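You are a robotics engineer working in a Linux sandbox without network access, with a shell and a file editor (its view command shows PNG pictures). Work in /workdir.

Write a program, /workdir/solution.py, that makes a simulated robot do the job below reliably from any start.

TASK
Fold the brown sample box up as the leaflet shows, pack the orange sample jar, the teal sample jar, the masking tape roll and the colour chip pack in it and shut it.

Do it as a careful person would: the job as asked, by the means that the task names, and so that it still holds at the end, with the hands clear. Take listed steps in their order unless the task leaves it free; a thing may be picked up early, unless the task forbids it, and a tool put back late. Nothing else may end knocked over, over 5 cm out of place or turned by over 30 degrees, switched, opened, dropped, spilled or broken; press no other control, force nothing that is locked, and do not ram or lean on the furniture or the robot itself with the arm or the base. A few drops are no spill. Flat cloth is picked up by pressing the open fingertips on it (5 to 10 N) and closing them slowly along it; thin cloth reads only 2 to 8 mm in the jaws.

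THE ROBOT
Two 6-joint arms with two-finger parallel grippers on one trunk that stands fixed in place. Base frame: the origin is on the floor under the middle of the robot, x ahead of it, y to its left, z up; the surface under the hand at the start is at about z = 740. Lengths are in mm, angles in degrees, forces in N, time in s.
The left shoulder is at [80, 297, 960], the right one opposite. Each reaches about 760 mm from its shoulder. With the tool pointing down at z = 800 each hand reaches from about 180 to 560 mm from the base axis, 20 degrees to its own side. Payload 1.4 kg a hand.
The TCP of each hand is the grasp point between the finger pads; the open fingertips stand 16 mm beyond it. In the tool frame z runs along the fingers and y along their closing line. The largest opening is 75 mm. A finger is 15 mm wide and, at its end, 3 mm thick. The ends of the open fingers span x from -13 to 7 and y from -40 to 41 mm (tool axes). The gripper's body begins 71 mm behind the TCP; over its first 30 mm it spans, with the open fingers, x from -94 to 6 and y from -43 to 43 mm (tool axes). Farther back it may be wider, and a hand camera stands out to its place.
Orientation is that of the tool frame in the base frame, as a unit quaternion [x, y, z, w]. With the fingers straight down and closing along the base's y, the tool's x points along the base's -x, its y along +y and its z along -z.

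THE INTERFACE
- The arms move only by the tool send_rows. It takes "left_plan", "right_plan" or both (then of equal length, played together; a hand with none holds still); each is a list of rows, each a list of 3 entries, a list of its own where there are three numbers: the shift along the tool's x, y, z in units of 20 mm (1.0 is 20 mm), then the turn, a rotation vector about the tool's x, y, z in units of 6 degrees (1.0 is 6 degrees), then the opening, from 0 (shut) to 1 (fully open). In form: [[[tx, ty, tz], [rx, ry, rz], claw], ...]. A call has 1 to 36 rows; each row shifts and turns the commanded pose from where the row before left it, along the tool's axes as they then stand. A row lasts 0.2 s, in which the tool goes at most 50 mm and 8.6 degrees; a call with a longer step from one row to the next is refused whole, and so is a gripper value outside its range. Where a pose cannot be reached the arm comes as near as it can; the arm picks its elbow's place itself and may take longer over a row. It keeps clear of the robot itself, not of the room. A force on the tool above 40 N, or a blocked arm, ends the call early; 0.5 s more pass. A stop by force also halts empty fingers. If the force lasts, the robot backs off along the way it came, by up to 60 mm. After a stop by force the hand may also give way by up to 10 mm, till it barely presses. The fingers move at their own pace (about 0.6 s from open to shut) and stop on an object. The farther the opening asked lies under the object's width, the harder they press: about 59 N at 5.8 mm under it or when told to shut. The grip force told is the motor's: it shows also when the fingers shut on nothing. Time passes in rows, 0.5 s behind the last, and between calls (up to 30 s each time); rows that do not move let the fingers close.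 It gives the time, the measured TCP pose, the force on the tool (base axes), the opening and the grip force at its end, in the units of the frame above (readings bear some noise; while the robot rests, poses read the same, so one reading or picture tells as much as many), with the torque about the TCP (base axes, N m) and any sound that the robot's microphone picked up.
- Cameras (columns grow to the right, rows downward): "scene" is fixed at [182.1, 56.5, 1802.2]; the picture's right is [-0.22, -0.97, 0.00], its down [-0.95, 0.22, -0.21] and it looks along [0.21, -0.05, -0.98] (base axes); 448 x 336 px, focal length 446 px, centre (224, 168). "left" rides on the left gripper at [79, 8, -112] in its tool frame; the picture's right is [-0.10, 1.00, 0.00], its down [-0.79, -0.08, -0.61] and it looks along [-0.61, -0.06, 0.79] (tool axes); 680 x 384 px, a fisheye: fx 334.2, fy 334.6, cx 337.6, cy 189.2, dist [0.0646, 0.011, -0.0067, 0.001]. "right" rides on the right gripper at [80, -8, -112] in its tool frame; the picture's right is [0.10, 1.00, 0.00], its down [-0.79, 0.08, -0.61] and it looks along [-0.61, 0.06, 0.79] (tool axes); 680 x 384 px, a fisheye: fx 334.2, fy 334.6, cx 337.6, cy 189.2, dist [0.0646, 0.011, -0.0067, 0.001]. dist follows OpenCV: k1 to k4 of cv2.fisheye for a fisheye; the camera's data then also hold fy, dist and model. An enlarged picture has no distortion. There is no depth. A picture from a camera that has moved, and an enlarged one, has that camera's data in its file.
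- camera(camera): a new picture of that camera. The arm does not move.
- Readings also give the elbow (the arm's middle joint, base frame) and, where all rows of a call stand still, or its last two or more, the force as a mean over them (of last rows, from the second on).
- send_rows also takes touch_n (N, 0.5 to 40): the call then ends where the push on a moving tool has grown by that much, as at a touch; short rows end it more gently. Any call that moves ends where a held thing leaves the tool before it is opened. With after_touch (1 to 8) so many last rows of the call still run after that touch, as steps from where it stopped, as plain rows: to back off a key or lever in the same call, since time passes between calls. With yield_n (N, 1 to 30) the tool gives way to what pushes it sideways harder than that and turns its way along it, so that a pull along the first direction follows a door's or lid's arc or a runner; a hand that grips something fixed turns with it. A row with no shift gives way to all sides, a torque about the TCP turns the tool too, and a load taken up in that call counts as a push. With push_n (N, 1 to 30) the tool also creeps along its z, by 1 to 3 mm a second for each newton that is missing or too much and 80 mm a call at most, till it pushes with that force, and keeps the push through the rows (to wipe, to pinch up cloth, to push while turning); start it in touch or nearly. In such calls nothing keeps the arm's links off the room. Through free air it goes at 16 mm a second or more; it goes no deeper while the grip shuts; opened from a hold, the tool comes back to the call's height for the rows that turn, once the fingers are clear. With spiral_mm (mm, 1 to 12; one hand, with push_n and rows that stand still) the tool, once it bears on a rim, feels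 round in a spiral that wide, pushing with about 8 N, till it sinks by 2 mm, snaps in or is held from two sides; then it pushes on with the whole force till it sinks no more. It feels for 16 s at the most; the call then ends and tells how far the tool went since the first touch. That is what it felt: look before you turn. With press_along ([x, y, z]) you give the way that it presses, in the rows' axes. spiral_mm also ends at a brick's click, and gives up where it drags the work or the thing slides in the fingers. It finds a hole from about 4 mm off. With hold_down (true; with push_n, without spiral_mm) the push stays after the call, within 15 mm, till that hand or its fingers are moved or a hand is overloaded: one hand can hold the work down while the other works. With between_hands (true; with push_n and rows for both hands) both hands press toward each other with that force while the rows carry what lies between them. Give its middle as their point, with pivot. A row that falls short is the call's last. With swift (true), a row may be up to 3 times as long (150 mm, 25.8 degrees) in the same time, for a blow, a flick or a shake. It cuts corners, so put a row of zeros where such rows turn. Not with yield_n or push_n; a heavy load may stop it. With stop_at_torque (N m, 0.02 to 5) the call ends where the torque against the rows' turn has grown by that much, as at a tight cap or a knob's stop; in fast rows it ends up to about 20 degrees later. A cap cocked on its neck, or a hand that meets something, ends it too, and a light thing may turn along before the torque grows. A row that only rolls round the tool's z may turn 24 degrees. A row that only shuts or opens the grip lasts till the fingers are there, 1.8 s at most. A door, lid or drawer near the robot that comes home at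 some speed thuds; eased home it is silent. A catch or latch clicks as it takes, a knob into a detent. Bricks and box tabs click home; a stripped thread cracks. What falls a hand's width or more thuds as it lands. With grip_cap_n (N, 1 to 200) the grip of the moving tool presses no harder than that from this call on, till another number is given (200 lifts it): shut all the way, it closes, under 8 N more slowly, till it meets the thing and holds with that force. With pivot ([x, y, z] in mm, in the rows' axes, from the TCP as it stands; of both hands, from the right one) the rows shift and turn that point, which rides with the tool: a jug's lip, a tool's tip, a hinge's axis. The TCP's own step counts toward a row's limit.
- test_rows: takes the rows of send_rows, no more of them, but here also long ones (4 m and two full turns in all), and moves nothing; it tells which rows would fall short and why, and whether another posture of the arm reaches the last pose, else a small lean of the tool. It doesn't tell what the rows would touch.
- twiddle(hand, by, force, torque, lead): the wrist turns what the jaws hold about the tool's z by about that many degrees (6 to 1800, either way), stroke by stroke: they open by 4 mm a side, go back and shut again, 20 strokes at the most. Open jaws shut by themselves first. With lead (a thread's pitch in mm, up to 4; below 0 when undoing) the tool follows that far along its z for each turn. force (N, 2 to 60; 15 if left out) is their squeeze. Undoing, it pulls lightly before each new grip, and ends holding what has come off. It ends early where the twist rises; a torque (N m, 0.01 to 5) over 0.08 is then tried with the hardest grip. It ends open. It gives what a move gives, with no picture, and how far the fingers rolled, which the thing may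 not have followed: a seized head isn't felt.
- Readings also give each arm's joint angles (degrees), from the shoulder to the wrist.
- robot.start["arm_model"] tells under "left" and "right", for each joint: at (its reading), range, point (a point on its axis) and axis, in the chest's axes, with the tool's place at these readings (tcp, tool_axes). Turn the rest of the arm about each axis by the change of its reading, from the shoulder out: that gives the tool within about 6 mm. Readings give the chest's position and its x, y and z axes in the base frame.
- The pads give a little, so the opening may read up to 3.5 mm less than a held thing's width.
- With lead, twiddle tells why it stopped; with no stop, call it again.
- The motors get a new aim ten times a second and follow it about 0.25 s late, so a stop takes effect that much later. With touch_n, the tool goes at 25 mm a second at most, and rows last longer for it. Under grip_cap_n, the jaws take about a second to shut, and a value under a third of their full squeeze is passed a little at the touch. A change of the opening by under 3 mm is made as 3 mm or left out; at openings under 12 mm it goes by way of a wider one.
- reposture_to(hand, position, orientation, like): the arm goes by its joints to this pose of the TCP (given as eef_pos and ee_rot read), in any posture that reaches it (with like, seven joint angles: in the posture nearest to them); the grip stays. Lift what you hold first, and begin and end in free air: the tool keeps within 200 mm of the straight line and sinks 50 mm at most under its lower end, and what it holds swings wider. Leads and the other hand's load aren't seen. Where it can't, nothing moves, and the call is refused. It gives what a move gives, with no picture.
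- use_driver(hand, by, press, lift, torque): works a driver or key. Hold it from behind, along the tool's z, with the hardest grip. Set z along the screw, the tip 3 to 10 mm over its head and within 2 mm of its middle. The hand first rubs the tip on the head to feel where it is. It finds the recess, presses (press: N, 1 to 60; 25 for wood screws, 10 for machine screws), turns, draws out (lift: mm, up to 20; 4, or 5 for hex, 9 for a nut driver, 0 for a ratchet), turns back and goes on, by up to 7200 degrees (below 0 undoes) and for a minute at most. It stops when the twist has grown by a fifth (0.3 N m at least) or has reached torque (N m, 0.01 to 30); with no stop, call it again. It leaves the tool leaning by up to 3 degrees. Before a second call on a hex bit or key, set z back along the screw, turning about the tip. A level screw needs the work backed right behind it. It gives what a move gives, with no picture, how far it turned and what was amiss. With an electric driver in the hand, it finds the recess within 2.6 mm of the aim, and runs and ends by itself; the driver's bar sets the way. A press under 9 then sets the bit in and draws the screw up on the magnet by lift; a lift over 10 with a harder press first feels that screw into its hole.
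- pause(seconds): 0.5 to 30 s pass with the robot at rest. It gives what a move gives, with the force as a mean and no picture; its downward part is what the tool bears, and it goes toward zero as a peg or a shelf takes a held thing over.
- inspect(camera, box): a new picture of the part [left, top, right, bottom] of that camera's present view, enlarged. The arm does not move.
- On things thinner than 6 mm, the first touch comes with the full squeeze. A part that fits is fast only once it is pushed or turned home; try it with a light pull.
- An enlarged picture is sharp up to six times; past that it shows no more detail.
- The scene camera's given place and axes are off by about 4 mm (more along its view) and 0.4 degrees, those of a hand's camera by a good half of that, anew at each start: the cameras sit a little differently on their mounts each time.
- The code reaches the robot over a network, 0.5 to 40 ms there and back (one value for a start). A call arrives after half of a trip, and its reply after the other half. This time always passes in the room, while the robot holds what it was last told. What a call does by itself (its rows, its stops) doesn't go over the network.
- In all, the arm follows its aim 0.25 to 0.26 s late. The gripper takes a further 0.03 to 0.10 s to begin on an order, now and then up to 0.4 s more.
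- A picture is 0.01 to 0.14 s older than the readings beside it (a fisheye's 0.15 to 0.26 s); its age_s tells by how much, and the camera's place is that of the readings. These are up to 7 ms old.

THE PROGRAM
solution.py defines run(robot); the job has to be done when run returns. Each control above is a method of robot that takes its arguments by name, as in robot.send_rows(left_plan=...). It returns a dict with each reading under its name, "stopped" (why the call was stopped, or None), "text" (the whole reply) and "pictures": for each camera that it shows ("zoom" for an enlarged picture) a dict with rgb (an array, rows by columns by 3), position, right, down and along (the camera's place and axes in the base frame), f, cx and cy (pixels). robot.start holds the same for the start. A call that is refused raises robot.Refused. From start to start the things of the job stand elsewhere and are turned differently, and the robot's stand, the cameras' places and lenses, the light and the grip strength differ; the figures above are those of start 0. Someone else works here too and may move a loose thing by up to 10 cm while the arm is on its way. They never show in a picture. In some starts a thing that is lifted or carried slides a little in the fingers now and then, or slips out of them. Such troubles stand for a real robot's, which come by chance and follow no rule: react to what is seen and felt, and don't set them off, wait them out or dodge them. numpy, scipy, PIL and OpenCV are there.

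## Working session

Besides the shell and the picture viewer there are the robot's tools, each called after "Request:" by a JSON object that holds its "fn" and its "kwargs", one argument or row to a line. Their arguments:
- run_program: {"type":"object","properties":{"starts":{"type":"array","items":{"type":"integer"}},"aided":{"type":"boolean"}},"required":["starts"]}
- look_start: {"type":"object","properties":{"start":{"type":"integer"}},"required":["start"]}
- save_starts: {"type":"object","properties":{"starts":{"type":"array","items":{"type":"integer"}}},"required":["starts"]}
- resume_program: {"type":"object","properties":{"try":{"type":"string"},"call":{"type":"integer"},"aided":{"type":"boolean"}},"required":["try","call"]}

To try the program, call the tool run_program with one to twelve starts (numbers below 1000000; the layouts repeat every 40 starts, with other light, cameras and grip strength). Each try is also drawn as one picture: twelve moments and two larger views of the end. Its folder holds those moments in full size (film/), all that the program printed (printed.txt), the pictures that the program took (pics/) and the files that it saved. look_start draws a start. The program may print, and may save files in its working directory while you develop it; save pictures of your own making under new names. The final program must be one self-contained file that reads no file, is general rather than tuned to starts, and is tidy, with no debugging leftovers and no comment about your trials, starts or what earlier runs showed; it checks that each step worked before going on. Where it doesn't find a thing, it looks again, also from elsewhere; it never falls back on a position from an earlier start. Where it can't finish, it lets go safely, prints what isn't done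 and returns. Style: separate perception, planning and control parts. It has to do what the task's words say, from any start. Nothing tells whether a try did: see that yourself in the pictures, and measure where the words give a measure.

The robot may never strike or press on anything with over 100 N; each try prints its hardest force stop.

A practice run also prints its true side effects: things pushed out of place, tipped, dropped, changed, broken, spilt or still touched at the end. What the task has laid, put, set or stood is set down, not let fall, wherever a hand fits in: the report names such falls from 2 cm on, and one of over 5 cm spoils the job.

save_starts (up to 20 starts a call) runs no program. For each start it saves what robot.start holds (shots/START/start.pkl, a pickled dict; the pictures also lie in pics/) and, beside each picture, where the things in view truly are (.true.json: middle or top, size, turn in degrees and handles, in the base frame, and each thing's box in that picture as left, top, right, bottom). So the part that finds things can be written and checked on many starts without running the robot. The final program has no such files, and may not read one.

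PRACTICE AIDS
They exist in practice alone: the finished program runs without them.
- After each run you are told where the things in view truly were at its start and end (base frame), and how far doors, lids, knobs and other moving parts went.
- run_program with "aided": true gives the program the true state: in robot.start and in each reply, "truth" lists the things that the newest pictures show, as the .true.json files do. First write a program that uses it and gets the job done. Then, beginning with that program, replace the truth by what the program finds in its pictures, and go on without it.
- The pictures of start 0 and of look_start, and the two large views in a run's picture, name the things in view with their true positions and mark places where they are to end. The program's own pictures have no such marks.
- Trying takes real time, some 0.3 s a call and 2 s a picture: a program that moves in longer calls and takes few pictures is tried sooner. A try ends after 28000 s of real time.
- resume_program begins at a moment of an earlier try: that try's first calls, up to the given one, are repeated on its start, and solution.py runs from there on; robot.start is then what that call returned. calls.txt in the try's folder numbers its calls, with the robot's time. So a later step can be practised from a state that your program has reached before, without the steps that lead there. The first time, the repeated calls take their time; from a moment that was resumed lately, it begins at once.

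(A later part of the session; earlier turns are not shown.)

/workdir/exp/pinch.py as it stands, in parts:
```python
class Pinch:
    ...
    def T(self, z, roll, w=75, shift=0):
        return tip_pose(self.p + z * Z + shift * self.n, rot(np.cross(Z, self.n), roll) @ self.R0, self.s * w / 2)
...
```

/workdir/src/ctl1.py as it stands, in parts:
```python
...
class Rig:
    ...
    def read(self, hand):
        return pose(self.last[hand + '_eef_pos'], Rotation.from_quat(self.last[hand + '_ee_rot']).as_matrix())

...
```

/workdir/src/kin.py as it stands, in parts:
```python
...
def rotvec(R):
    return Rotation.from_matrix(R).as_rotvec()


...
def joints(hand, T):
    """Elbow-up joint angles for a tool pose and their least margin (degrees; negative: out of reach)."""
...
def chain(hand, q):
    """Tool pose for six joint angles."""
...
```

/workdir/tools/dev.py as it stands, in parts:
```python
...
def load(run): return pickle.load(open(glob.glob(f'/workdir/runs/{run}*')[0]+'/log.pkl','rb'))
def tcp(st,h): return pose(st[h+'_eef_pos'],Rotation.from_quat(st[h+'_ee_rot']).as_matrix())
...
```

```bash
cd /workdir && cat src/kin.py src/model.py src/ctl1.py
```

```text
import numpy as np
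import cv2
from scipy import ndimage
from scipy.optimize import least_squares
from scipy.spatial.transform import Rotation

X, Y, Z = np.eye(3)


def unit(v):
    v = np.asarray(v, float)
    return v / np.linalg.norm(v)


def rot(axis, degrees):
    return cv2.Rodrigues(unit(axis) * np.radians(degrees))[0]


def rotvec(R):
    return Rotation.from_matrix(R).as_rotvec()


def pose(p=(0, 0, 0), R=None):
    T = np.eye(4)
    T[:3, 3] = p
    if R is not None:
        T[:3, :3] = R
    return T


def inv(T):
    return pose(-T[:3, :3].T @ T[:3, 3], T[:3, :3].T)


def apply(T, points):
    return np.asarray(points, float) @ T[:3, :3].T + T[:3, 3]


def about(point, axis, degrees):
    R = rot(axis, degrees)
    return pose(point - R @ point, R)


def axes(z, x):
    """Tool orientation whose fingers point along z and whose camera side faces x."""
    z = unit(z)
    x = unit(np.asarray(x, float) - np.dot(x, z) * z)
    return np.column_stack([x, np.cross(z, x), z])


def blend(A, B, s):
    R = A[:3, :3] @ Rotation.from_rotvec(s * rotvec(A[:3, :3].T @ B[:3, :3])).as_matrix()
    return pose((1 - s) * A[:3, 3] + s * B[:3, 3], R)


def gap(A, B):
    return np.linalg.norm(A[:3, 3] - B[:3, 3]), np.degrees(np.linalg.norm(rotvec(A[:3, :3].T @ B[:3, :3])))


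LIMITS = np.array([[-148, 173], [-88, 118], [2, 175], [-88, 88], [2, 178], [-118, 118]], float)
SIDE = {'left': 1, 'right': -1}


def joints(hand, T):
    """Elbow-up joint angles for a tool pose and their least margin (degrees; negative: out of reach)."""
    s = SIDE[hand]
    R = T[:3, :3]
    w = T[:3, 3] - 166.3 * R[:, 2] - 44 * R[:, 0] - [60, 300 * s, 960]
    yaw = np.arctan2(w[1], w[0])
    c, n = np.cos(yaw), np.sin(yaw)
    Rl = np.array([[c, n, 0], [-n, c, 0], [0, 0, 1]]) @ R
    z = Rl[:, 2]
    pitch = np.arctan2(z[0], z[2]) % (2 * np.pi)
    swing = np.arccos(np.clip(-s * z[1], -1, 1))
    e = np.array([np.cos(pitch), 0, -np.sin(pitch)])
    roll = s * np.arctan2(Rl[:, 1] @ e, Rl[:, 0] @ e)
    r, h = np.hypot(w[0], w[1]) - 20 - 74 * np.sin(pitch), w[2] - 74 * np.cos(pitch)
    a, b, crank = 264.0, np.hypot(60, 245), np.arctan2(60, 245)
    d = np.hypot(r, h)
    bend = np.arccos(np.clip((d * d - a * a - b * b) / (2 * a * b), -1, 1))
    shoulder = np.arctan2(r, h) - np.arctan2(b * np.sin(bend), a + b * np.cos(bend))
    elbow = bend + crank
    q = np.degrees([-s * yaw, shoulder, elbow, pitch - shoulder - elbow, swing, roll])
    margin = min((q - LIMITS[:, 0]).min(), (LIMITS[:, 1] - q).min(), (a + b - d) / 2)
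    return q, margin


def chain(hand, q):
    """Tool pose for six joint angles."""
    s = SIDE[hand]
    points = np.array([[60, 300 * s, 960], [80, 300 * s, 960], [80, 300 * s, 1224], [20, 300 * s, 1469],
                       [20, 300 * s, 1543], [20, 300 * s, 1543]], float)
    T = np.eye(4)
    for point, axis, angle in zip(points, (-s * Z, Y, Y, Y, -s * X, Y), q):
        T = T @ about(point, axis, angle)
    return T @ pose([64, 133.7 * s, 1543], axes(-s * Y, X))


def nudge(x):
    """Small pose from three shifts (mm) and three turns (degrees)."""
    return pose(x[:3], cv2.Rodrigues(np.radians(np.array(x[3:6], float)))[0])


TABLE = 740.0
CARD = 3.0


def mirrored(half):
    return half + [(-u, v) for u, v in half[::-1]]


def build_panels():
    """name -> (parent, point on the crease, crease axis, outline) in the flat blank's frame."""
    panels = {
        'base': (None, None, None, mirrored([(91.5, -86.6), (91.5, 86.6)])),
        'front': ('base', (0, 86.6), X, mirrored([(91.5, 86.6), (93.3, 93), (93.3, 139.6)])),
        'top': ('front', (0, 139.6), X, mirrored([(89.3, 139.6), (89.0, 146.4)])),
        'inner': ('top', (0, 146.4), X, mirrored([(89.0, 146.4), (86.2, 198.2)])),
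        'back': ('base', (0, -86.6), -X, mirrored([(91.8, -139.3), (91.8, -86.6)])),
        'lid': ('back', (0, -139.3), -X, mirrored([(88, -302.5), (88, -139.3)])),
        'flap': ('lid', (0, -302.5), -X, mirrored([(70.8, -348.2), (82.5, -302.5)])),
    }
    wing = [(87.1, -296.3), (132.2, -279.3), (132.2, -197), (124, -179.7), (114.8, -164.3), (105.8, -154.5),
            (96.7, -148.3), (87.1, -146.7)]
    ear = [(95.2, 83.3), (143.3, 83.3), (143.3, 123.5), (133.4, 143.6), (95.2, 143.6)]
    for name, s in (('far', 1), ('near', -1)):
        side = [(91.5, -84), (145, -84), (145, 84), (91.5, 84)]
        panels[name] = ('base', (91.5 * s, 0), -s * Y, [(s * u, v) for u, v in side][::s])
        panels[name + ' wing'] = ('lid', (87.1 * s, 0), -s * Y, [(s * u, v) for u, v in wing][::s])
        for end, t in (('front', 1), ('back', -1)):
            panels[f'{name} {end} ear'] = (name, (0, 83.3 * t), t * X, [(s * u, t * v) for u, v in ear][::s * t])
    return panels


PANELS = build_panels()


def panel_poses(B, angles):
    """Pose of each panel (flat frame, z = 0 in the middle of the card) for a box pose and crease angles."""
    poses = {}
    for name, (parent, point, axis, _) in PANELS.items():
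        poses[name] = B if parent is None else poses[parent] @ about(np.array([*point, 0.0]), axis, angles.get(name, 0))
    return poses


def box_pose(x, y, turn):
    return pose([x, y, TABLE + CARD / 2], rot(Z, turn))


class View:
    """A picture with its camera."""

    def __init__(self, picture):
        self.rgb = picture['rgb']
        self.T = pose(picture['position'], Rotation.from_matrix(
            np.column_stack([picture['right'], picture['down'], picture['along']])).as_matrix())
        self.f = np.array([picture['f'], picture.get('fy', picture['f'])])
        self.c = np.array([picture['cx'], picture['cy']]) - 0.5
        self.dist = picture.get('dist') if picture.get('model') == 'fisheye' else None

    def project(self, points, T=None):
        p = apply(inv(self.T if T is None else T), points)
        if self.dist is None:
            return p[..., :2] / np.maximum(p[..., 2:], 1e-3) * self.f + self.c
        r = np.maximum(np.hypot(p[..., 0], p[..., 1]), 1e-9)
        t = np.minimum(np.arctan2(r, p[..., 2]), 1.6)
        k, t2 = self.dist, t * t
        scale = t * (1 + t2 * (k[0] + t2 * (k[1] + t2 * (k[2] + t2 * k[3])))) / r
        return p[..., :2] * scale[..., None] * self.f + self.c

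    def rays(self, pixels):
        m = (np.asarray(pixels, float) - self.c) / self.f
        if self.dist is None:
            d = np.concatenate([m, np.ones_like(m[..., :1])], -1)
        else:
            r = np.maximum(np.hypot(m[..., 0], m[..., 1]), 1e-9)
            k, t = self.dist, r
            for _ in range(8):
                t2 = t * t
                t = r / (1 + t2 * (k[0] + t2 * (k[1] + t2 * (k[2] + t2 * k[3]))))
            d = np.concatenate([m * (np.sin(t) / r)[..., None], np.cos(t)[..., None]], -1)
        return d / np.linalg.norm(d, axis=-1, keepdims=True) @ self.T[:3, :3].T

    def on_plane(self, pixels, z):
        d = self.rays(pixels)
        return self.T[:3, 3] + d * ((z - self.T[2, 3]) / d[..., 2:])

import pickle, time
np.set_printoptions(precision=1, suppress=True, linewidth=200)
HANDS = ('left', 'right')
LAG = np.array([0.2, 1.0, 0.65, 0.55, 0.55, 0.7])
DOWN = axes(-Z, -X)


class Rig:
    """Goals are true tool poses."""
    def __init__(self, robot):
        self.robot, self.log = robot, []
        self.offset = {h: np.zeros(6) for h in HANDS}
        self.take(robot.start)
        self.aim = {h: self.read(h) for h in HANDS}
        self.claw = {h: min(1.0, self.last[h + '_width'] / 75) for h in HANDS}
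        self.goal = {h: self.at(h) for h in HANDS}
        self.trim = {h: np.zeros(6) for h in HANDS}

    def take(self, reply):
        if 'left_eef_pos' in reply:
            self.last = {k: v for k, v in reply.items() if k != 'pictures'}
        if 'truth' in reply:
            self.truth = {t['name'].replace('brown sample box ', ''): t for t in reply['truth']}
        st = {k: pickle.loads(pickle.dumps(getattr(self, k))) for k in ('aim', 'goal', 'trim', 'claw', 'offset') if hasattr(self, k)}
        self.log.append(dict(reply, state=self.last, **st))
        return reply

    def read(self, hand):
        return pose(self.last[hand + '_eef_pos'], Rotation.from_quat(self.last[hand + '_ee_rot']).as_matrix())

    def at(self, hand):
        return chain(hand, joints(hand, self.read(hand))[0] + self.offset[hand])

    def rows(self, plans, **options):
        n = max(len(p) for p in plans.values())
        for i in range(0, n, 36):
            args = {}
            for h, p in plans.items():
                p = p + [p[-1]] * (n - len(p))
                out = []
                for T, claw in p[i:i + 36]:
                    D = inv(self.aim[h]) @ T
                    out.append([(D[:3, 3] / 20).tolist(), (np.degrees(rotvec(D[:3, :3])) / 6).tolist(), float(claw)])
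                    self.aim[h], self.claw[h] = T, claw
                args[h + '_plan'] = out
            r = self.take(self.robot.send_rows(**args, **options))
            for line in r['text'].split('\n'):
                if not line.startswith(('t:', 'left_', 'right_', 'chest', 'left joints', 'right joints')):
                    print('   !!', line[:200])
            if r['stopped']:
                print('STOP', r['stopped'])
                break
        return r

    def path(self, hand, goals, claw=None, step=25, turn=5, lead=1.0):
        A, c, out = self.goal[hand], self.claw[hand] if claw is None else claw, []
        q0 = joints(hand, A)[0]
        worst = 99
        for G in goals:
            if isinstance(G, tuple):
                G, c = G
            d, a = gap(A, G)
            n = max(1, int(np.ceil(max(d / step, a / turn))))
            for i in range(n):
                q, m = joints(hand, blend(A, G, (i + 1) / n))
                worst = min(worst, m)
                if lead:
                    self.trim[hand] = np.clip(self.trim[hand] + 2 * (q - q0), -lead * LAG, lead * LAG)
                out.append((chain(hand, q - self.offset[hand] + self.trim[hand]), c))
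                q0 = q
            A = G
        self.goal[hand] = A
        if worst < 0:
            print('UNREACHABLE', hand, worst, q)
        return out

    def go(self, hand, goals, claw=None, step=25, turn=5, lead=1.0, **options):
        return self.rows({hand: self.path(hand, goals, claw, step, turn, lead)}, **options)

    def settle(self, hand, tol=1.0, tries=4):
        for _ in range(tries):
            if gap(self.at(hand), self.goal[hand])[0] < tol:
                break
            q = joints(hand, self.goal[hand])[0]
            e = q - joints(hand, self.at(hand))[0]
            lag = joints(hand, self.aim[hand])[0] - joints(hand, self.read(hand))[0]
            self.trim[hand] = np.where(abs(e) > 0.08, np.sign(e) * np.maximum(0.85 * LAG, np.sign(e) * lag), 0.5 * lag)
            self.rows({hand: [(chain(hand, q - self.offset[hand] + self.trim[hand]), self.claw[hand])] * 2})

    def show(self, tag, hand):
        T, A = self.at(hand), self.goal[hand]
        print(tag, hand[0], 't', self.last['t'], 'at', T[:3, 3], 'off', T[:3, 3] - A[:3, 3], 'rot', np.degrees(rotvec(T[:3, :3] @ A[:3, :3].T)),
              'F', np.array(self.last[hand + '_ft_force']), 'w', self.last[hand + '_width'], self.last[hand + '_finger_force'])

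    def look(self, camera):
        return View(self.take(self.robot.camera(camera=camera))['pictures'][camera])

    def zoom(self, point, half=150):
        c = self.scene.project(np.array(point, float))
        w = half * self.scene.f[0] / np.linalg.norm(self.scene.T[:3, 3] - point)
        box = np.array([c[0] - w, c[1] - 0.75 * w, c[0] + w, c[1] + 0.75 * w])
        box[[0, 2]] -= min(0, box[0]) + max(0, box[2] - 448)
        box[[1, 3]] -= min(0, box[1]) + max(0, box[3] - 336)
        return View(self.take(self.robot.inspect(camera='scene', box=[float(b) for b in box]))['pictures']['zoom'])

    def angles(self):
        print('   ', {n: t['now'] for n, t in self.truth.items() if 'now' in t and abs(t['now']) > 0.5}, [(t['centre'], t['yaw'], t['tilt']) for n, t in self.truth.items() if n == 'brown sample box'])

    def dump(self):
        pickle.dump(self.log, open('log.pkl', 'wb'))


def tip_pose(tip, R, y=0.0):
    return pose(np.asarray(tip, float) - R @ np.array([0, y, 16.0]), R)


def restore(robot, run, call):
    import glob
    L = pickle.load(open(glob.glob(f'/workdir/runs/{run}*')[0] + '/log.pkl', 'rb'))
    g = Rig.__new__(Rig)
    g.robot, g.log = robot, [{k: v for k, v in r.items() if k != 'pictures' or i == 0} for i, r in enumerate(L[:call + 1])]
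    for k in ('aim', 'goal', 'trim', 'claw', 'offset'):
        setattr(g, k, pickle.loads(pickle.dumps(L[call][k])))
    g.last = L[call]['state']
    g.scene = View(L[0]['pictures']['scene'])
    g.mount = {h: inv(pose(L[0][h + '_eef_pos'], Rotation.from_quat(L[0][h + '_ee_rot']).as_matrix())) @ View(L[0]['pictures'][h]).T for h in HANDS}
    return g


def trueB(g):
    b = g.truth['brown sample box']
    return box_pose(*b['centre'][:2], b['yaw'] - 180)
```

```bash
cd /workdir && cat exp/pinch.py exp/e8.py exp/flatfit.py exp/e3.py tools/dev.py tools/cat.py
```

```text
class Pinch:
    def __init__(self, g, B, tip, inward, cam, hand='right'):
        self.g, self.hand = g, hand
        self.n = B[:3, :3] @ np.array([*inward, 0.])
        self.p = apply(B, [*tip, 1.5])
        self.R0 = axes(-Z, B[:3, :3] @ np.array([*cam, 0.]))
        self.s = np.sign(self.R0[:, 1] @ self.n)
    def T(self, z, roll, w=75, shift=0):
        return tip_pose(self.p + z * Z + shift * self.n, rot(np.cross(Z, self.n), roll) @ self.R0, self.s * w / 2)
    def where(self):
        A = self.g.at(self.hand); w = self.g.last[self.hand + '_width']
        t = apply(A, [0, self.s * w / 2, 16]) - self.p
        return 'inner tip %.1f %.1f roll %.1f w %.1f grip %.1f F' % (t @ self.n, t[2], np.degrees(np.arctan2(-A[:3, 2] @ self.n, -A[2, 2])), w, self.g.last[self.hand + '_finger_force']), self.g.last[self.hand + '_ft_force']

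def run(robot):
    g = restore(robot,'007',57); h='right'
    B=box_pose(407,-122,9)
    P=Pinch(g,B,(-76,-10),(1,0),(0,-1)); T=P.T
    def z(tag): print(tag,*P.where(),end=''); g.zoom(apply(B,[-100,-10,20]),110); g.angles()
    depth=27; r0=-3
    g.go(h,[T(40,r0),T(6,r0)],claw=1); g.settle(h,1.5)
    g.go(h,[T(-depth,r0)]*2,step=8,lead=0)
    for cap,rolls in ((20,(5,12,20)),(20,(15,28,40)),(20,(15,25,35)),(20,(15,25,35))):
        print('CYCLE')
        g.go(h,[T(-depth,r0,62)]*5,claw=0,grip_cap_n=cap,lead=0); z('close')
        for r in rolls:
            w=g.last['right_width']
            g.go(h,[T(-depth-r/4,r,max(w-4,0))]*2,turn=3,lead=0); z('roll')
        g.go(h,[T(-depth*.7,r,75)]*3+[T(-depth,r0,75)],claw=1,lead=0,turn=4); z('free')
    g.dump()

half=[(86.2,198.2),(89.3,141),(93.3,141),(95.2,143.6),(133.4,143.6),(143.3,123.5),(143.3,84),(145,84),(145,-84),(143.3,-84),(143.3,-123.5),(133.4,-143.6),(95.2,-143.6),(88,-146.7),(96.7,-148.3),(105.8,-154.5),(114.8,-164.3),(124,-179.7),(132.2,-197),(132.2,-279.3),(88,-296.3),(88,-303.5),(82.5,-303.5),(70.8,-348.2)]
o=np.array(mirrored(half))
pts=[];nrm=[]
for a,b in zip(o,np.roll(o,-1,0)):
    L=np.linalg.norm(b-a)
    if L<12: continue
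    n=int(L/5);t=(b-a)/L
    for s in (np.arange(n)+.5)/n: pts.append(a+(b-a)*s);nrm.append([-t[1],t[0]])
pts=np.c_[np.array(pts),np.full(len(pts),1.5)];nrm=np.c_[np.array(nrm),np.zeros(len(pts))]
def cardness(rgb):
    l=np.log(cv2.GaussianBlur(rgb.astype('f'),(0,0),0.6)+4)
    a=l[...,0]-l[...,1];b=l[...,1]-l[...,2]
    m=(a>0.12)&(a<0.4)&(b>0.15)&(b<0.45)&(l[...,0]>4.5)
    a0,b0=np.median(a[m]),np.median(b[m])
    return np.exp(-((a-a0)**2+(b-b0)**2)/(2*0.12**2)), l.mean(-1)
def fit(view,B):
    c,lum=cardness(view.rgb);H,W=c.shape
    P=apply(B,pts);N=nrm@B[:3,:3].T
    low=pts.copy();low[:,2]=-1.5;low=apply(B,low)
    facing=((view.T[:3,3]-P)*N).sum(1)>0
    P[facing]=low[facing]
    cb=cv2.GaussianBlur(c,(0,0),3)
    px=view.project(P);n=view.project(P+N)-px;n/=np.linalg.norm(n,axis=1,keepdims=True)
    def S(im,p): return ndimage.map_coordinates(im,[p[...,1],p[...,0]],order=1,cval=np.nan)
    best=(-1,)
    for rx in np.arange(-7,7.1,1):
      for ry in np.arange(-7,7.1,1):
        for rz in (-4,-2,0,2,4):
          T=view.T@pose(R=Rotation.from_rotvec(np.radians([rx,ry,rz])).as_matrix());p=view.project(P,T)
          s=np.nansum(S(cb,p-5*n)-S(cb,p+5*n))
          if s>best[0]:best=(s,T)
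    T=best[1]
    for rad in (14,10,6,4,3):
        px=view.project(P,T);t=view.project(P+np.cross(Z,N),T)-px;t/=np.linalg.norm(t,axis=1,keepdims=True);n2=np.c_[-t[:,1],t[:,0]];n=n2*np.sign((n2*n).sum(1))[:,None]
        s=np.arange(-rad-3,rad+3.1,0.5);q=px[:,None]+s[None,:,None]*n[:,None]
        pr=S(c,q);g=pr[:,:-4]-pr[:,4:];g=np.nan_to_num(g);k=g.argmax(1)
        ok=(g.max(1)>0.35)&(k>0)&(k<g.shape[1]-1);k=np.clip(k,1,g.shape[1]-2);i=np.arange(len(k))
        off=s[k+2]+0.5*0.5*(g[i,k-1]-g[i,k+1])/np.minimum(g[i,k-1]-2*g[i,k]+g[i,k+1],-1e-6)
        tgt=px+off[:,None]*n
        ok&=np.nan_to_num(S(lum,tgt+3*n))>4.2
        def res(x): return ((view.project(P[ok],T@pose(x[:3],Rotation.from_rotvec(x[3:]/300).as_matrix()))-tgt[ok])*n[ok]).sum(1)
        r=least_squares(res,np.zeros(6),loss='cauchy',f_scale=max(0.4,rad/6));x=r.x
        T=T@pose(x[:3],Rotation.from_rotvec(x[3:]/300).as_matrix())
    cov=np.linalg.inv(r.jac.T@r.jac+1e-6*np.eye(6))*0.25
    return T,ok.sum(),np.median(abs(r.fun)),np.sqrt(np.diag(cov)).max()

def run(robot):
    g = Rig(robot)
    g.scene = View(robot.start['pictures']['scene'])
    b=g.truth['brown sample box']; B=box_pose(*b['centre'][:2],b['yaw']-180)
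    for h in ('right','left'):
        M=inv(g.read(h))@View(robot.start['pictures'][h]).T
        data=[]
        if h=='right': poses=[pose(apply(B,[u,v,z]),rot(Z,a)@DOWN) for u,v,z,a in ((-20,0,150,0),(0,30,110,50),(-20,-60,120,-40),(0,-20,100,90))]
        else: poses=[pose(apply(B,[u,v,z]),rot(Z,-50)@rot(Y,-t)@rot(Z,a)@DOWN) for u,v,z,a,t in ((-20,100,150,0,5),(0,60,130,50,20),(-20,70,120,-40,15),(0,60,110,90,25))]
        for T in poses:
            g.go(h,[T,T,T]); g.show('cal',h); g.settle(h); g.show('  settled',h); v=g.look(h); Tc,n,e,sd=fit(v,B); print(n,e,sd)
            data.append((joints(h,v.T@inv(M))[0],Tc,sd))
        def res(p):
            o=[]
            for q,Tc,sd in data:
                T=chain(h,q+p[:6])@M@nudge(p[6:]);k=np.array([0,0,280.])
                o+=[(apply(T,k)-apply(Tc,k))/1,np.degrees(rotvec(T[:3,:3].T@Tc[:3,:3]))/(0.2+0.2*sd)]
            return np.r_[np.concatenate(o),p[:6]/2,p[6:9]/1.5,p[9:]/0.25]
        r=least_squares(res,np.zeros(12)); print(h,'offset',np.round(r.x,2).tolist(),r.fun.std())
        g.offset[h]=r.x[:6]; g.goal[h]=g.at(h)
        if h=='right':
            g.go(h,[tip_pose(apply(B,[0,-40,20]),DOWN)],claw=0); g.settle(h)
            for z in (10,5,0,-5,-10,-15,-20,-30):
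                g.go(h,[tip_pose(apply(B,[0,-40,z+1.5]),DOWN)]*3); g.show('z%d'%z,h)
            g.zoom(apply(B,[0,-40,20])); g.angles()
            for d in (5,10,15,20,30):
                g.go(h,[tip_pose(apply(B,[0,-40-d,-20]),DOWN)]*3); g.show('v%d'%d,h)
            g.zoom(apply(B,[0,-40,20])); g.angles()
            g.go(h,[tip_pose(apply(B,[0,-70,30]),DOWN),pose([300,-330,900],DOWN)],claw=0)
            g.go(h,[g.goal[h]],claw=1)
            g.look('scene'); b=g.truth['brown sample box']; B=box_pose(*b['centre'][:2],b['yaw']-180)
    g.go('left',[pose([300,200,900],DOWN)])
    g.dump()
import pickle,sys,glob
exec(open('/workdir/src/kin.py').read()); exec(open('/workdir/src/model.py').read())
np.set_printoptions(precision=2,suppress=True,linewidth=200)
from scipy.optimize import least_squares
from scipy import ndimage
def load(run): return pickle.load(open(glob.glob(f'/workdir/runs/{run}*')[0]+'/log.pkl','rb'))
def tcp(st,h): return pose(st[h+'_eef_pos'],Rotation.from_quat(st[h+'_ee_rot']).as_matrix())
def trueB(r):
    b=[t for t in r['truth'] if t['name']=='brown sample box'][0]
    return box_pose(b['centre'][0],b['centre'][1],b['yaw']-180)
def draw(view,B,angles,T=None,im=None,col=(0,255,0)):
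    im=view.rgb[:,:,::-1].copy() if im is None else im
    for n,P in panel_poses(B,angles).items():
        o=np.array(PANELS[n][3]);o=np.c_[o,np.full(len(o),1.5)]
        pts=np.concatenate([np.linspace(a,b,8) for a,b in zip(o,np.roll(o,-1,0))])
        px=view.project(apply(P,pts),T)
        cv2.polylines(im,[np.clip(px*16,-1e6,1e6).astype(np.int32)],True,col,1,cv2.LINE_AA,4)
    return im
def grid(ims,cols,out='/workdir/tmp/a.png',sc=1):
    ims=[cv2.resize(i,None,fx=sc,fy=sc,interpolation=cv2.INTER_AREA if sc<1 else cv2.INTER_CUBIC) for i in ims]
    H=max(i.shape[0] for i in ims);W=max(i.shape[1] for i in ims)
    o=[cv2.copyMakeBorder(i,0,H-i.shape[0],0,W-i.shape[1],0) for i in ims]
    while len(o)%cols:o.append(o[0]*0)
    cv2.imwrite(out,np.vstack([np.hstack(o[i:i+cols]) for i in range(0,len(o),cols)]))
import sys,cv2,numpy as np
# usage: cat.py out cols scale files...
out=sys.argv[1]; cols=int(sys.argv[2]); sc=float(sys.argv[3]); ims=[cv2.imread(f) for f in sys.argv[4:]]
ims=[cv2.resize(i,None,fx=sc,fy=sc,interpolation=cv2.INTER_CUBIC if sc>1 else cv2.INTER_AREA) for i in ims]
H=max(i.shape[0] for i in ims);W=max(i.shape[1] for i in ims)
o=[]
for i,f in zip(ims,sys.argv[4:]):
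    c=np.zeros((H,W,3),np.uint8); c[:i.shape[0],:i.shape[1]]=i; cv2.putText(c,f.split('/')[-1][:-4],(4,14),0,0.5,(0,255,255),1); o.append(c)
while len(o)%cols: o.append(o[0]*0)
cv2.imwrite(out,np.vstack([np.hstack(o[i:i+cols]) for i in range(0,len(o),cols)]))
```

View /workdir/start0/pics/000_scene.png

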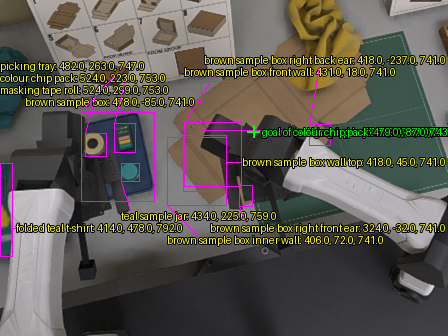

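```bash
cd /workdir && ls runs runs/013* runs/013*/* | head -80; ls tmp pics shots/17 shots/17/pics; cat shots/17/pics/*scene*.true.json | head -c 6000
```

```text
runs/013_start17/calls.txt
runs/013_start17/film.png
runs/013_start17/log.pkl
runs/013_start17/printed.txt
runs/013_start17/solution.py

runs:
002_start1
004_start5
005_start3
006_start15
006_start2
007_start17
008_start17
009_start17
010_start17
011_start17
012_start17
013_start17

runs/013_start17:
calls.txt
film
film.png
log.pkl
pics
printed.txt
solution.py

runs/013_start17/film:
00_78s.png
01_86s.png
02_92s.png
03_92s.png
04_98s.png
05_103s.png
06_110s.png
07_117s.png
08_124s.png
09_124s.png
10_131s.png
11_131s.png

runs/013_start17/pics:
080_zoom.json
080_zoom.png
082_zoom.json
082_zoom.png
084_zoom.json
084_zoom.png
087_zoom.json
087_zoom.png
089_zoom.json
089_zoom.png
091_zoom.json
091_zoom.png
094_zoom.json
094_zoom.png
096_zoom.json
096_zoom.png
098_zoom.json
098_zoom.png
101_zoom.json
101_zoom.png
103_zoom.json
103_zoom.png
105_zoom.json
105_zoom.png
107_zoom.json
107_zoom.png
110_zoom.json
110_zoom.png
112_zoom.json
112_zoom.png
114_zoom.json
114_zoom.png
117_zoom.json
117_zoom.png
119_zoom.json
119_zoom.png
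pics:

shots/17:
pics
start.pkl

shots/17/pics:
000_left.json
000_left.png
000_left.true.json
000_right.json
000_right.png
000_right.true.json
000_scene.json
000_scene.png
000_scene.true.json

tmp:
a.png
b.png
cal_006_start15.pkl
cal_006_start2.pkl
ortho.png
sheet.png
{"time_s": 0.0, "things": [{"name": "brown sample box", "centre": [404.0, -114.0, 741.0], "size": [183.0, 173.0, 3.0], "yaw": -171.0, "tilt": 0, "foot_top_z": [740.0, 743.0], "box": [188, 151, 285, 211]}, {"name": "orange sample jar", "centre": [305.0, 228.0, 759.0], "size": [39.0, 39.0, 30.0], "yaw": -87.0, "tilt": 0, "foot_top_z": [744.0, 774.0], "box": [167, 103, 181, 118]}, {"name": "brown sample box inside", "top": [404.0, -115.0, 743.0], "size": [156.0, 136.0], "yaw": -171.0}, {"name": "teal sample jar", "centre": [309.0, 152.0, 759.0], "size": [39.0, 39.0, 30.0], "yaw": -87.0, "tilt": 0, "foot_top_z": [744.0, 774.0], "box": [172, 115, 187, 130]}, {"name": "masking tape roll", "centre": [395.0, 231.0, 753.0], "size": [53.0, 53.0, 19.0], "yaw": -177.0, "tilt": 0, "foot_top_z": [744.0, 763.0], "box": [195, 101, 212, 115]}, {"name": "colour chip pack", "centre": [399.0, 155.0, 753.0], "size": [36.0, 64.0, 18.0], "yaw": -87.0, "tilt": 0, "foot_top_z": [744.0, 762.0], "box": [198, 113, 222, 127]}, {"name": "brown sample box right front ear", "centre": [270.0, -21.0, 741.0], "handles": [[271.0, 2.0, 741.0]], "moves": "turns", "axis": [0.99, 0.16, 0.0], "pivot": [274.0, -50.0, 741.0], "now": -0.0, "shut_open": [90.0, 0.0], "box": [164, 156, 187, 173]}, {"name": "picking tray", "centre": [355.0, 193.0, 747.0], "size": [170.0, 200.0, 14.0], "yaw": -87.0, "tilt": 0, "foot_top_z": [740.0, 754.0], "box": [156, 99, 233, 139]}, {"name": "brown sample box right side", "centre": [287.0, -132.0, 741.0], "moves": "turns",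 "axis": [-0.16, 0.99, 0.0], "pivot": [314.0, -128.0, 741.0], "now": -0.0, "shut_open": [90.0, 0.0], "box": [168, 168, 212, 217]}, {"name": "brown sample box front wall", "centre": [386.0, -2.0, 741.0], "moves": "turns", "axis": [0.99, 0.16, 0.0], "pivot": [391.0, -28.0, 741.0], "now": -0.0, "shut_open": [90.0, 0.0], "box": [181, 141, 253, 168]}, {"name": "brown sample box wall top", "centre": [382.0, 28.0, 741.0], "moves": "turns", "axis": [0.99, 0.16, 0.0], "pivot": [382.0, 24.0, 741.0], "now": 0.0, "shut_open": [90.0, 0.0], "box": [182, 140, 244, 156]}, {"name": "brown sample box inner wall", "centre": [377.0, 57.0, 741.0], "handles": [[374.0, 75.0, 741.0]], "moves": "turns", "axis": [0.99, 0.16, 0.0], "pivot": [381.0, 31.0, 741.0], "now": 0.0, "shut_open": [90.0, 0.0], "box": [177, 131, 243, 155]}, {"name": "folded teal t-shirt", "centre": [364.0, 478.0, 792.0], "size": [189.0, 229.0, 21.0], "yaw": -90.0, "tilt": 0, "foot_top_z": [782.0, 802.0], "box": [147, 56, 215, 80]}, {"name": "brown sample box right back ear", "centre": [305.0, -243.0, 741.0], "handles": [[313.0, -265.0, 741.0]], "moves": "turns", "axis": [-0.99, -0.16, 0.0], "pivot": [300.0, -215.0, 741.0], "now": 0.0, "shut_open": [90.0, 0.0], "box": [191, 210, 221, 234]}, {"name": "folded teal t-shirt", "centre": [377.0, 477.0, 771.0], "size": [189.0, 229.0, 21.0], "yaw": -89.0, "tilt": 0, "foot_top_z": [758.0, 783.0], "box": [152, 62, 216, 86]}, {"name": "folded teal t-shirt", "centre": [368.0, 480.0, 750.0], "size": [189.0, 229.0, 21.0], "yaw": -91.0, "tilt": 0, "foot_top_z": [738.0, 762.0], "box": [149, 75, 211, 91]}]}
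```

```bash
cd /workdir && cat runs/011_start17/printed.txt | head -60; ls runs/011_start17/pics | grep png | tr '\n' ' '; python3 tools/cat.py tmp/a.png 4 0.9 $(ls runs/011_start17/pics/*zoom.png | head -16)
```

```text
TRY 22 13
close r t 107.6 at [ 297.1 -146.8  756.7] off [-3.   1.3 21.4] rot [-0.3  0.5 -0.2] F [-5.  -1.2 15.4] w 65.7 12.0
    {'right side': 6.7} [([406.0, -121.0, 741.0], -171.0, 0)]
roll8 r t 109.2 at [ 308.8 -140.6  761.5] off [ 3.3  6.6 20.4] rot [ 0.3 -1.4 -0.7] F [-4.4 -1.   7.5] w 50.2 3.3
    {'right side': 11.9} [([425.0, -118.0, 741.0], -173.0, 0)]
roll16 r t 110.9 at [ 316.9 -139.5  763.2] off [ 1.   6.  20.5] rot [ 0.2 -0.6 -0.6] F [-4.  -1.8  6.1] w 31.9 0.1
    {'right side': 4.9} [([427.0, -117.0, 741.0], -173.0, 0)]
roll24 r t 112.7 at [ 327.6 -137.7  758.9] off [ 0.2  6.1 17.6] rot [ 0.5 -0.5 -0.4] F [-5.2 -2.   4.1] w 0.0 43.4
    {'right side': 4.9} [([424.0, -118.0, 741.0], -173.0, 0)]
    {'right side': 5.2} [([425.0, -120.0, 742.0], -173.0, 0)]
TRY 22 13
close r t 121.6 at [ 312.9 -143.5  756.3] off [-4.3 -0.2 21. ] rot [-0.4  0.3  0.1] F [-7.2 -1.7 21. ] w 63.8 11.9
    {'right side': 5.7} [([424.0, -120.0, 741.0], -173.0, 0)]
roll8 r t 123.2 at [ 316.5 -143.1  762. ] off [-7.1 -0.6 21. ] rot [-1.2 -0.   0.4] F [-5.8 -0.1 15.6] w 63.1 8.1
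    {'right side': 18.8} [([424.0, -120.0, 741.0], -173.0, 0)]
roll16 r t 124.9 at [ 321.6 -142.5  764.3] off [-5.3 -0.4 19.8] rot [-0.9  0.5  0.5] F [-4.4  0.6 12.1] w 48.3 0.0
    {'right side': 9.1} [([427.0, -120.0, 741.0], -173.0, 0)]
roll24 r t 126.3 at [ 331.2 -141.7  762.7] off [-6.  -0.8 18. ] rot [-1.   0.9  0. ] F [-2.6 -0.5  8.8] w 25.1 0.0
    {'right side': 9.1} [([424.0, -119.0, 741.0], -173.0, 0)]
    {'right side': 9.1} [([433.0, -122.0, 742.0], -173.0, 0)]
TRY 22 10
close r t 134.2 at [ 320.5 -148.4  755.8] off [-4.7 -3.1 20.6] rot [-1.5  0.5 -0.3] F [-7.9  1.  23.8] w 64.2 13.8
    {'right side': 9.1} [([431.0, -122.0, 741.0], -173.0, 0)]
roll8 r t 135.8 at [ 324.3 -147.9  761.9] off [-7.1 -3.3 20.9] rot [-2.1  0.2  0.3] F [-6.4 -0.3 16.8] w 63.1 9.1
    {'right side': 22.8} [([431.0, -122.0, 741.0], -173.0, 0)]
roll16 r t 137.6 at [ 327.2 -147.9  765.7] off [-7.7 -3.8 21.2] rot [-2.2  1.1 -0. ] F [-4.2  0.1 15. ] w 59.7 6.4
    {'right side': 31.6} [([432.0, -122.0, 741.0], -173.0, 0)]
roll24 r t 139.0 at [ 330.1 -147.8  766.8] off [-9.9 -4.3 19.9] rot [-2.3  2.  -1.3] F [-0.5 -0.8 11.1] w 43.7 0.0
    {'right side': 9.2} [([436.0, -122.0, 741.0], -174.0, 0)]
    {'right side': 9.2} [([446.0, -122.0, 742.0], -176.0, 0)]
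TRY 22 10
close r t 147.6 at [ 336.1 -135.   756.7] off [-1.1  4.6 21.5] rot [0.4 0.2 0.4] F [-6.1 -2.1 12.9] w 62.3 8.5
    {'right side': 9.4} [([448.0, -122.0, 741.0], -176.0, 0)]
roll8 r t 149.3 at [ 347.1 -131.8  761.4] off [ 2.8  7.4 20.5] rot [ 0.8 -1.3  0.1] F [-4.   0.6  8.8] w 49.8 10.6
    {'right side': 19.5} [([463.0, -121.0, 741.0], -177.0, 0)]
roll16 r t 150.7 at [ 350.9 -131.8  764.7] off [-2.4  6.8 22. ] rot [ 0.8 -0.3  0. ] F [-7.3 -1.1  6.4] w 49.0 6.6
    {'right side': 28.3} [([464.0, -121.0, 741.0], -177.0, 0)]
roll24 r t 152.1 at [ 353.8 -132.1  767.6] off [-3.   6.1 22.8] rot [ 0.4 -0.   0.2] F [-6.3 -1.9  6.7] w 49.0 6.7
    {'right side': 36.3} [([464.0, -121.0, 741.0], -177.0, 0)]
    {'right side': 13.0} [([463.0, -122.0, 742.0], -177.0, 0)]
094_zoom.png 101_zoom.png 104_zoom.png 106_zoom.png 108_zoom.png 112_zoom.png 118_zoom.png 121_zoom.png 123_zoom.png 125_zoom.png 128_zoom.png 134_zoom.png 136_zoom.png 139_zoom.png 141_zoom.png 144_zoom.png 151_zoom.png 153_zoom.png 155_zoom.png 157_zoom.png 161_zoom.png 
```

View /workdir/tmp/a.png

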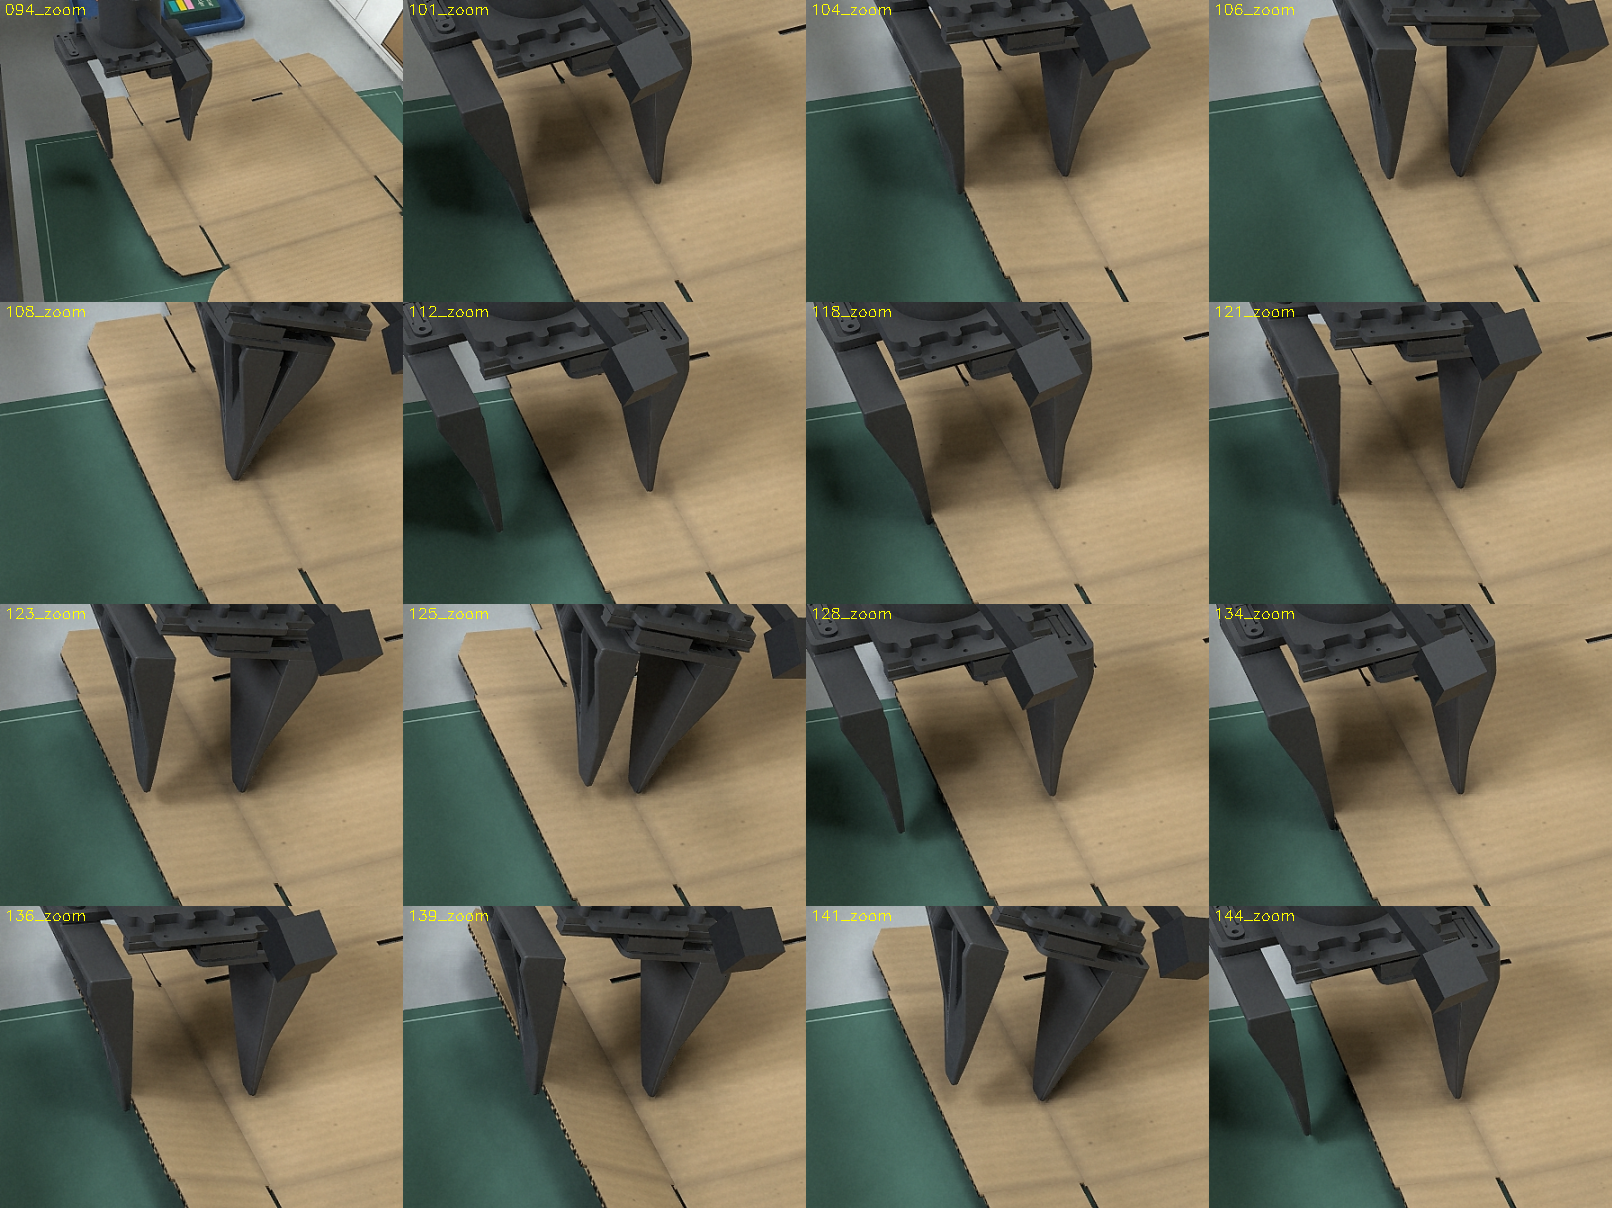

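```bash
cd /workdir && cat tools/kp.py; cat > tools/kp2.py <<'EOF'
exec(open('/workdir/tools/dev.py').read())
def jac(h,q):
    T0=chain(h,q);J=[]
    for i in range(6):
        d=np.zeros(6);d[i]=0.01;T=chain(h,q+d)
        J.append(np.r_[(T[:3,3]-T0[:3,3])/1000,rotvec(T[:3,:3]@T0[:3,:3].T)]/np.radians(0.01))
    return np.array(J).T
for h in ('right','left'):
  D=[];Q=[]
  for run in ('007','008','009','010','011','012'):
    L=load(run)
    for r in L[1:]:
        if 'right_ft_force' not in r or 'aim' not in r or r.get('stopped'): continue
        q=joints(h,tcp(r,h))[0];qa=joints(h,r['aim'][h])[0]
        W=np.r_[r[h+'_ft_force'],r[h+'_torque']]
        D.append(np.radians(qa-q));Q.append(-jac(h,q).T@W)
  D=np.array(D);Q=np.array(Q)
  for j in range(6):
    r=least_squares(lambda p:p[0]*D[:,j]+p[1]-Q[:,j],[10,0],loss='soft_l1',f_scale=0.02)
    print(h,j,r.x,'res',np.median(abs(r.fun)).round(3),'range',Q[:,j].min().round(2),Q[:,j].max().round(2))
EOF
python3 tools/kp2.py; python3 - <<'EOF'
exec(open('/workdir/tools/dev.py').read())
L=load('013')
for r in L:
    if r.get('stopped'): print(r['text']); print(list(r.keys())); break
print(L[60]['text'])
EOF
```

```text
exec(open('/workdir/tools/cal2.py').read().split("if __name__")[0])
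for run in sys.argv[1:]:
  L=load(run)
  for h in ('right','left'):
    E=[];Tau=[]
    for r in L[1:]:
        if h+'_eef_pos' in r and r['aim']:
            T=tcp(r,h);q=joints(h,T)[0];_,p,a=chain(h,q)
            J=np.c_[np.cross(a,(T[:3,3]-p)/1000),a]
            Tau.append(J@np.r_[r[h+'_ft_force'],r[h+'_torque']]);E.append(np.radians(joints(h,r['aim'][h])[0]-q))
    E=np.array(E);Tau=np.array(Tau)
    print(run,h,len(E),[np.round(np.polyfit(E[:,j],Tau[:,j],1),2) for j in range(6)],[round(np.corrcoef(E[:,j],Tau[:,j])[0,1],2) for j in range(6)])
right 0 [19.78 -0.03] res 0.136 range -1.6 0.46
right 1 [46.29  0.71] res 0.533 range -1.51 6.01
right 2 [65.88  0.25] res 0.351 range -1.87 3.12
right 3 [21.2   0.38] res 0.282 range -2.06 1.51
right 4 [11.27  0.05] res 0.078 range -0.49 0.99
right 5 [ 8.24 -0.02] res 0.055 range -0.43 0.3
left 0 [-11.34   0.05] res 0.113 range -0.71 0.48
left 1 [-5.78  0.01] res 0.145 range -1.16 5.77
left 2 [99.35  0.18] res 0.316 range -2.2 2.69
left 3 [7.43 0.25] res 0.326 range -1.79 1.86
left 4 [11.87 -0.03] res 0.063 range -0.24 0.3
left 5 [ 8.98 -0.02] res 0.031 range -0.25 0.25
t: 102.8
left_eef_pos: [294.8, 192.7, 897.3]
left_ee_rot: [-0.034, 0.999, -0.014, 0.027]
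left_ft_force: [-0.5, -0.1, 0.5]
left_torque: [-0.01, -0.03, 0.01]
left_width: 74.9
left_finger_force: 0.0
left_joint angles: [20.3, 5.5, 0.0, 117.6, 53.5, 89.7, 24.2]
left_elbow: [102.0, 284.1, 1222.9]
right_eef_pos: [297.0, -147.6, 758.6]
right_ee_rot: [0.76, -0.65, 0.002, 0.006]
right_ft_force: [1.4, 2.2, 1.7]
right_torque: [0.05, -0.06, 0.03]
right_width: 50.5
right_finger_force: 3.6
right_joint angles: [40.6, 28.1, 0.0, 126.1, 26.5, 90.3, -58.4]
right_elbow: [169.9, -206.0, 1192.9]
right joints allow a turn about the tool's z of: [190.0, -60.0]
chest position: [0.0, 0.2, 959.9]
chest axes: [[1.0, 0.0, 0.0001], [0.0, 1.0, 0.0], [-0.0001, 0.0, 1.0]]
stops so far: 1, the hardest at 40 N
stopped in row 3 (right hand): the force on the tool passed its limit at 40 N (the readings are from after the stop); the commanded pose is now the measured one
['stopped', 'text', 't', 'left_eef_pos', 'left_ee_rot', 'left_ft_force', 'left_torque', 'left_width', 'left_finger_force', 'left_joint angles', 'left_elbow', 'right_eef_pos', 'right_ee_rot', 'right_ft_force', 'right_torque', 'right_width', 'right_finger_force', 'right_joint angles', 'right_elbow', "right joints allow a turn about the tool's z of", 'chest position', 'chest axes', 'stops so far', 'stopped in row 3 (right hand)', 'truth', 'pictures', 'state', 'aim', 'goal', 'trim', 'claw', 'offset']
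t: 87.9
left_eef_pos: [296.1, 192.5, 897.9]
left_ee_rot: [-0.034, 0.999, -0.014, 0.027]
left_ft_force: [3.2, -1.9, -0.3]
left_torque: [-0.04, -0.05, 0.05]
left_width: 74.9
left_finger_force: 0.1
left_joint angles: [20.3, 5.5, 0.0, 117.4, 53.6, 89.7, 24.2]
left_elbow: [103.0, 284.0, 1223.1]
right_eef_pos: [295.3, -148.1, 762.0]
right_ee_rot: [0.756, -0.654, 0.005, -0.021]
right_ft_force: [0.1, -0.9, -2.3]
right_torque: [0.06, -0.01, -0.01]
right_width: 74.9
right_finger_force: 0.1
right_joint angles: [40.6, 25.0, 0.0, 129.8, 22.7, 90.2, -57.7]
right_elbow: [160.0, -213.9, 1199.2]
right joints allow a turn about the tool's z of: [190.0, -60.0]
chest position: [0.0, 0.2, 959.9]
chest axes: [[1.0, 0.0, 0.0], [0.0, 1.0, 0.0], [0.0, 0.0, 1.0]]
```

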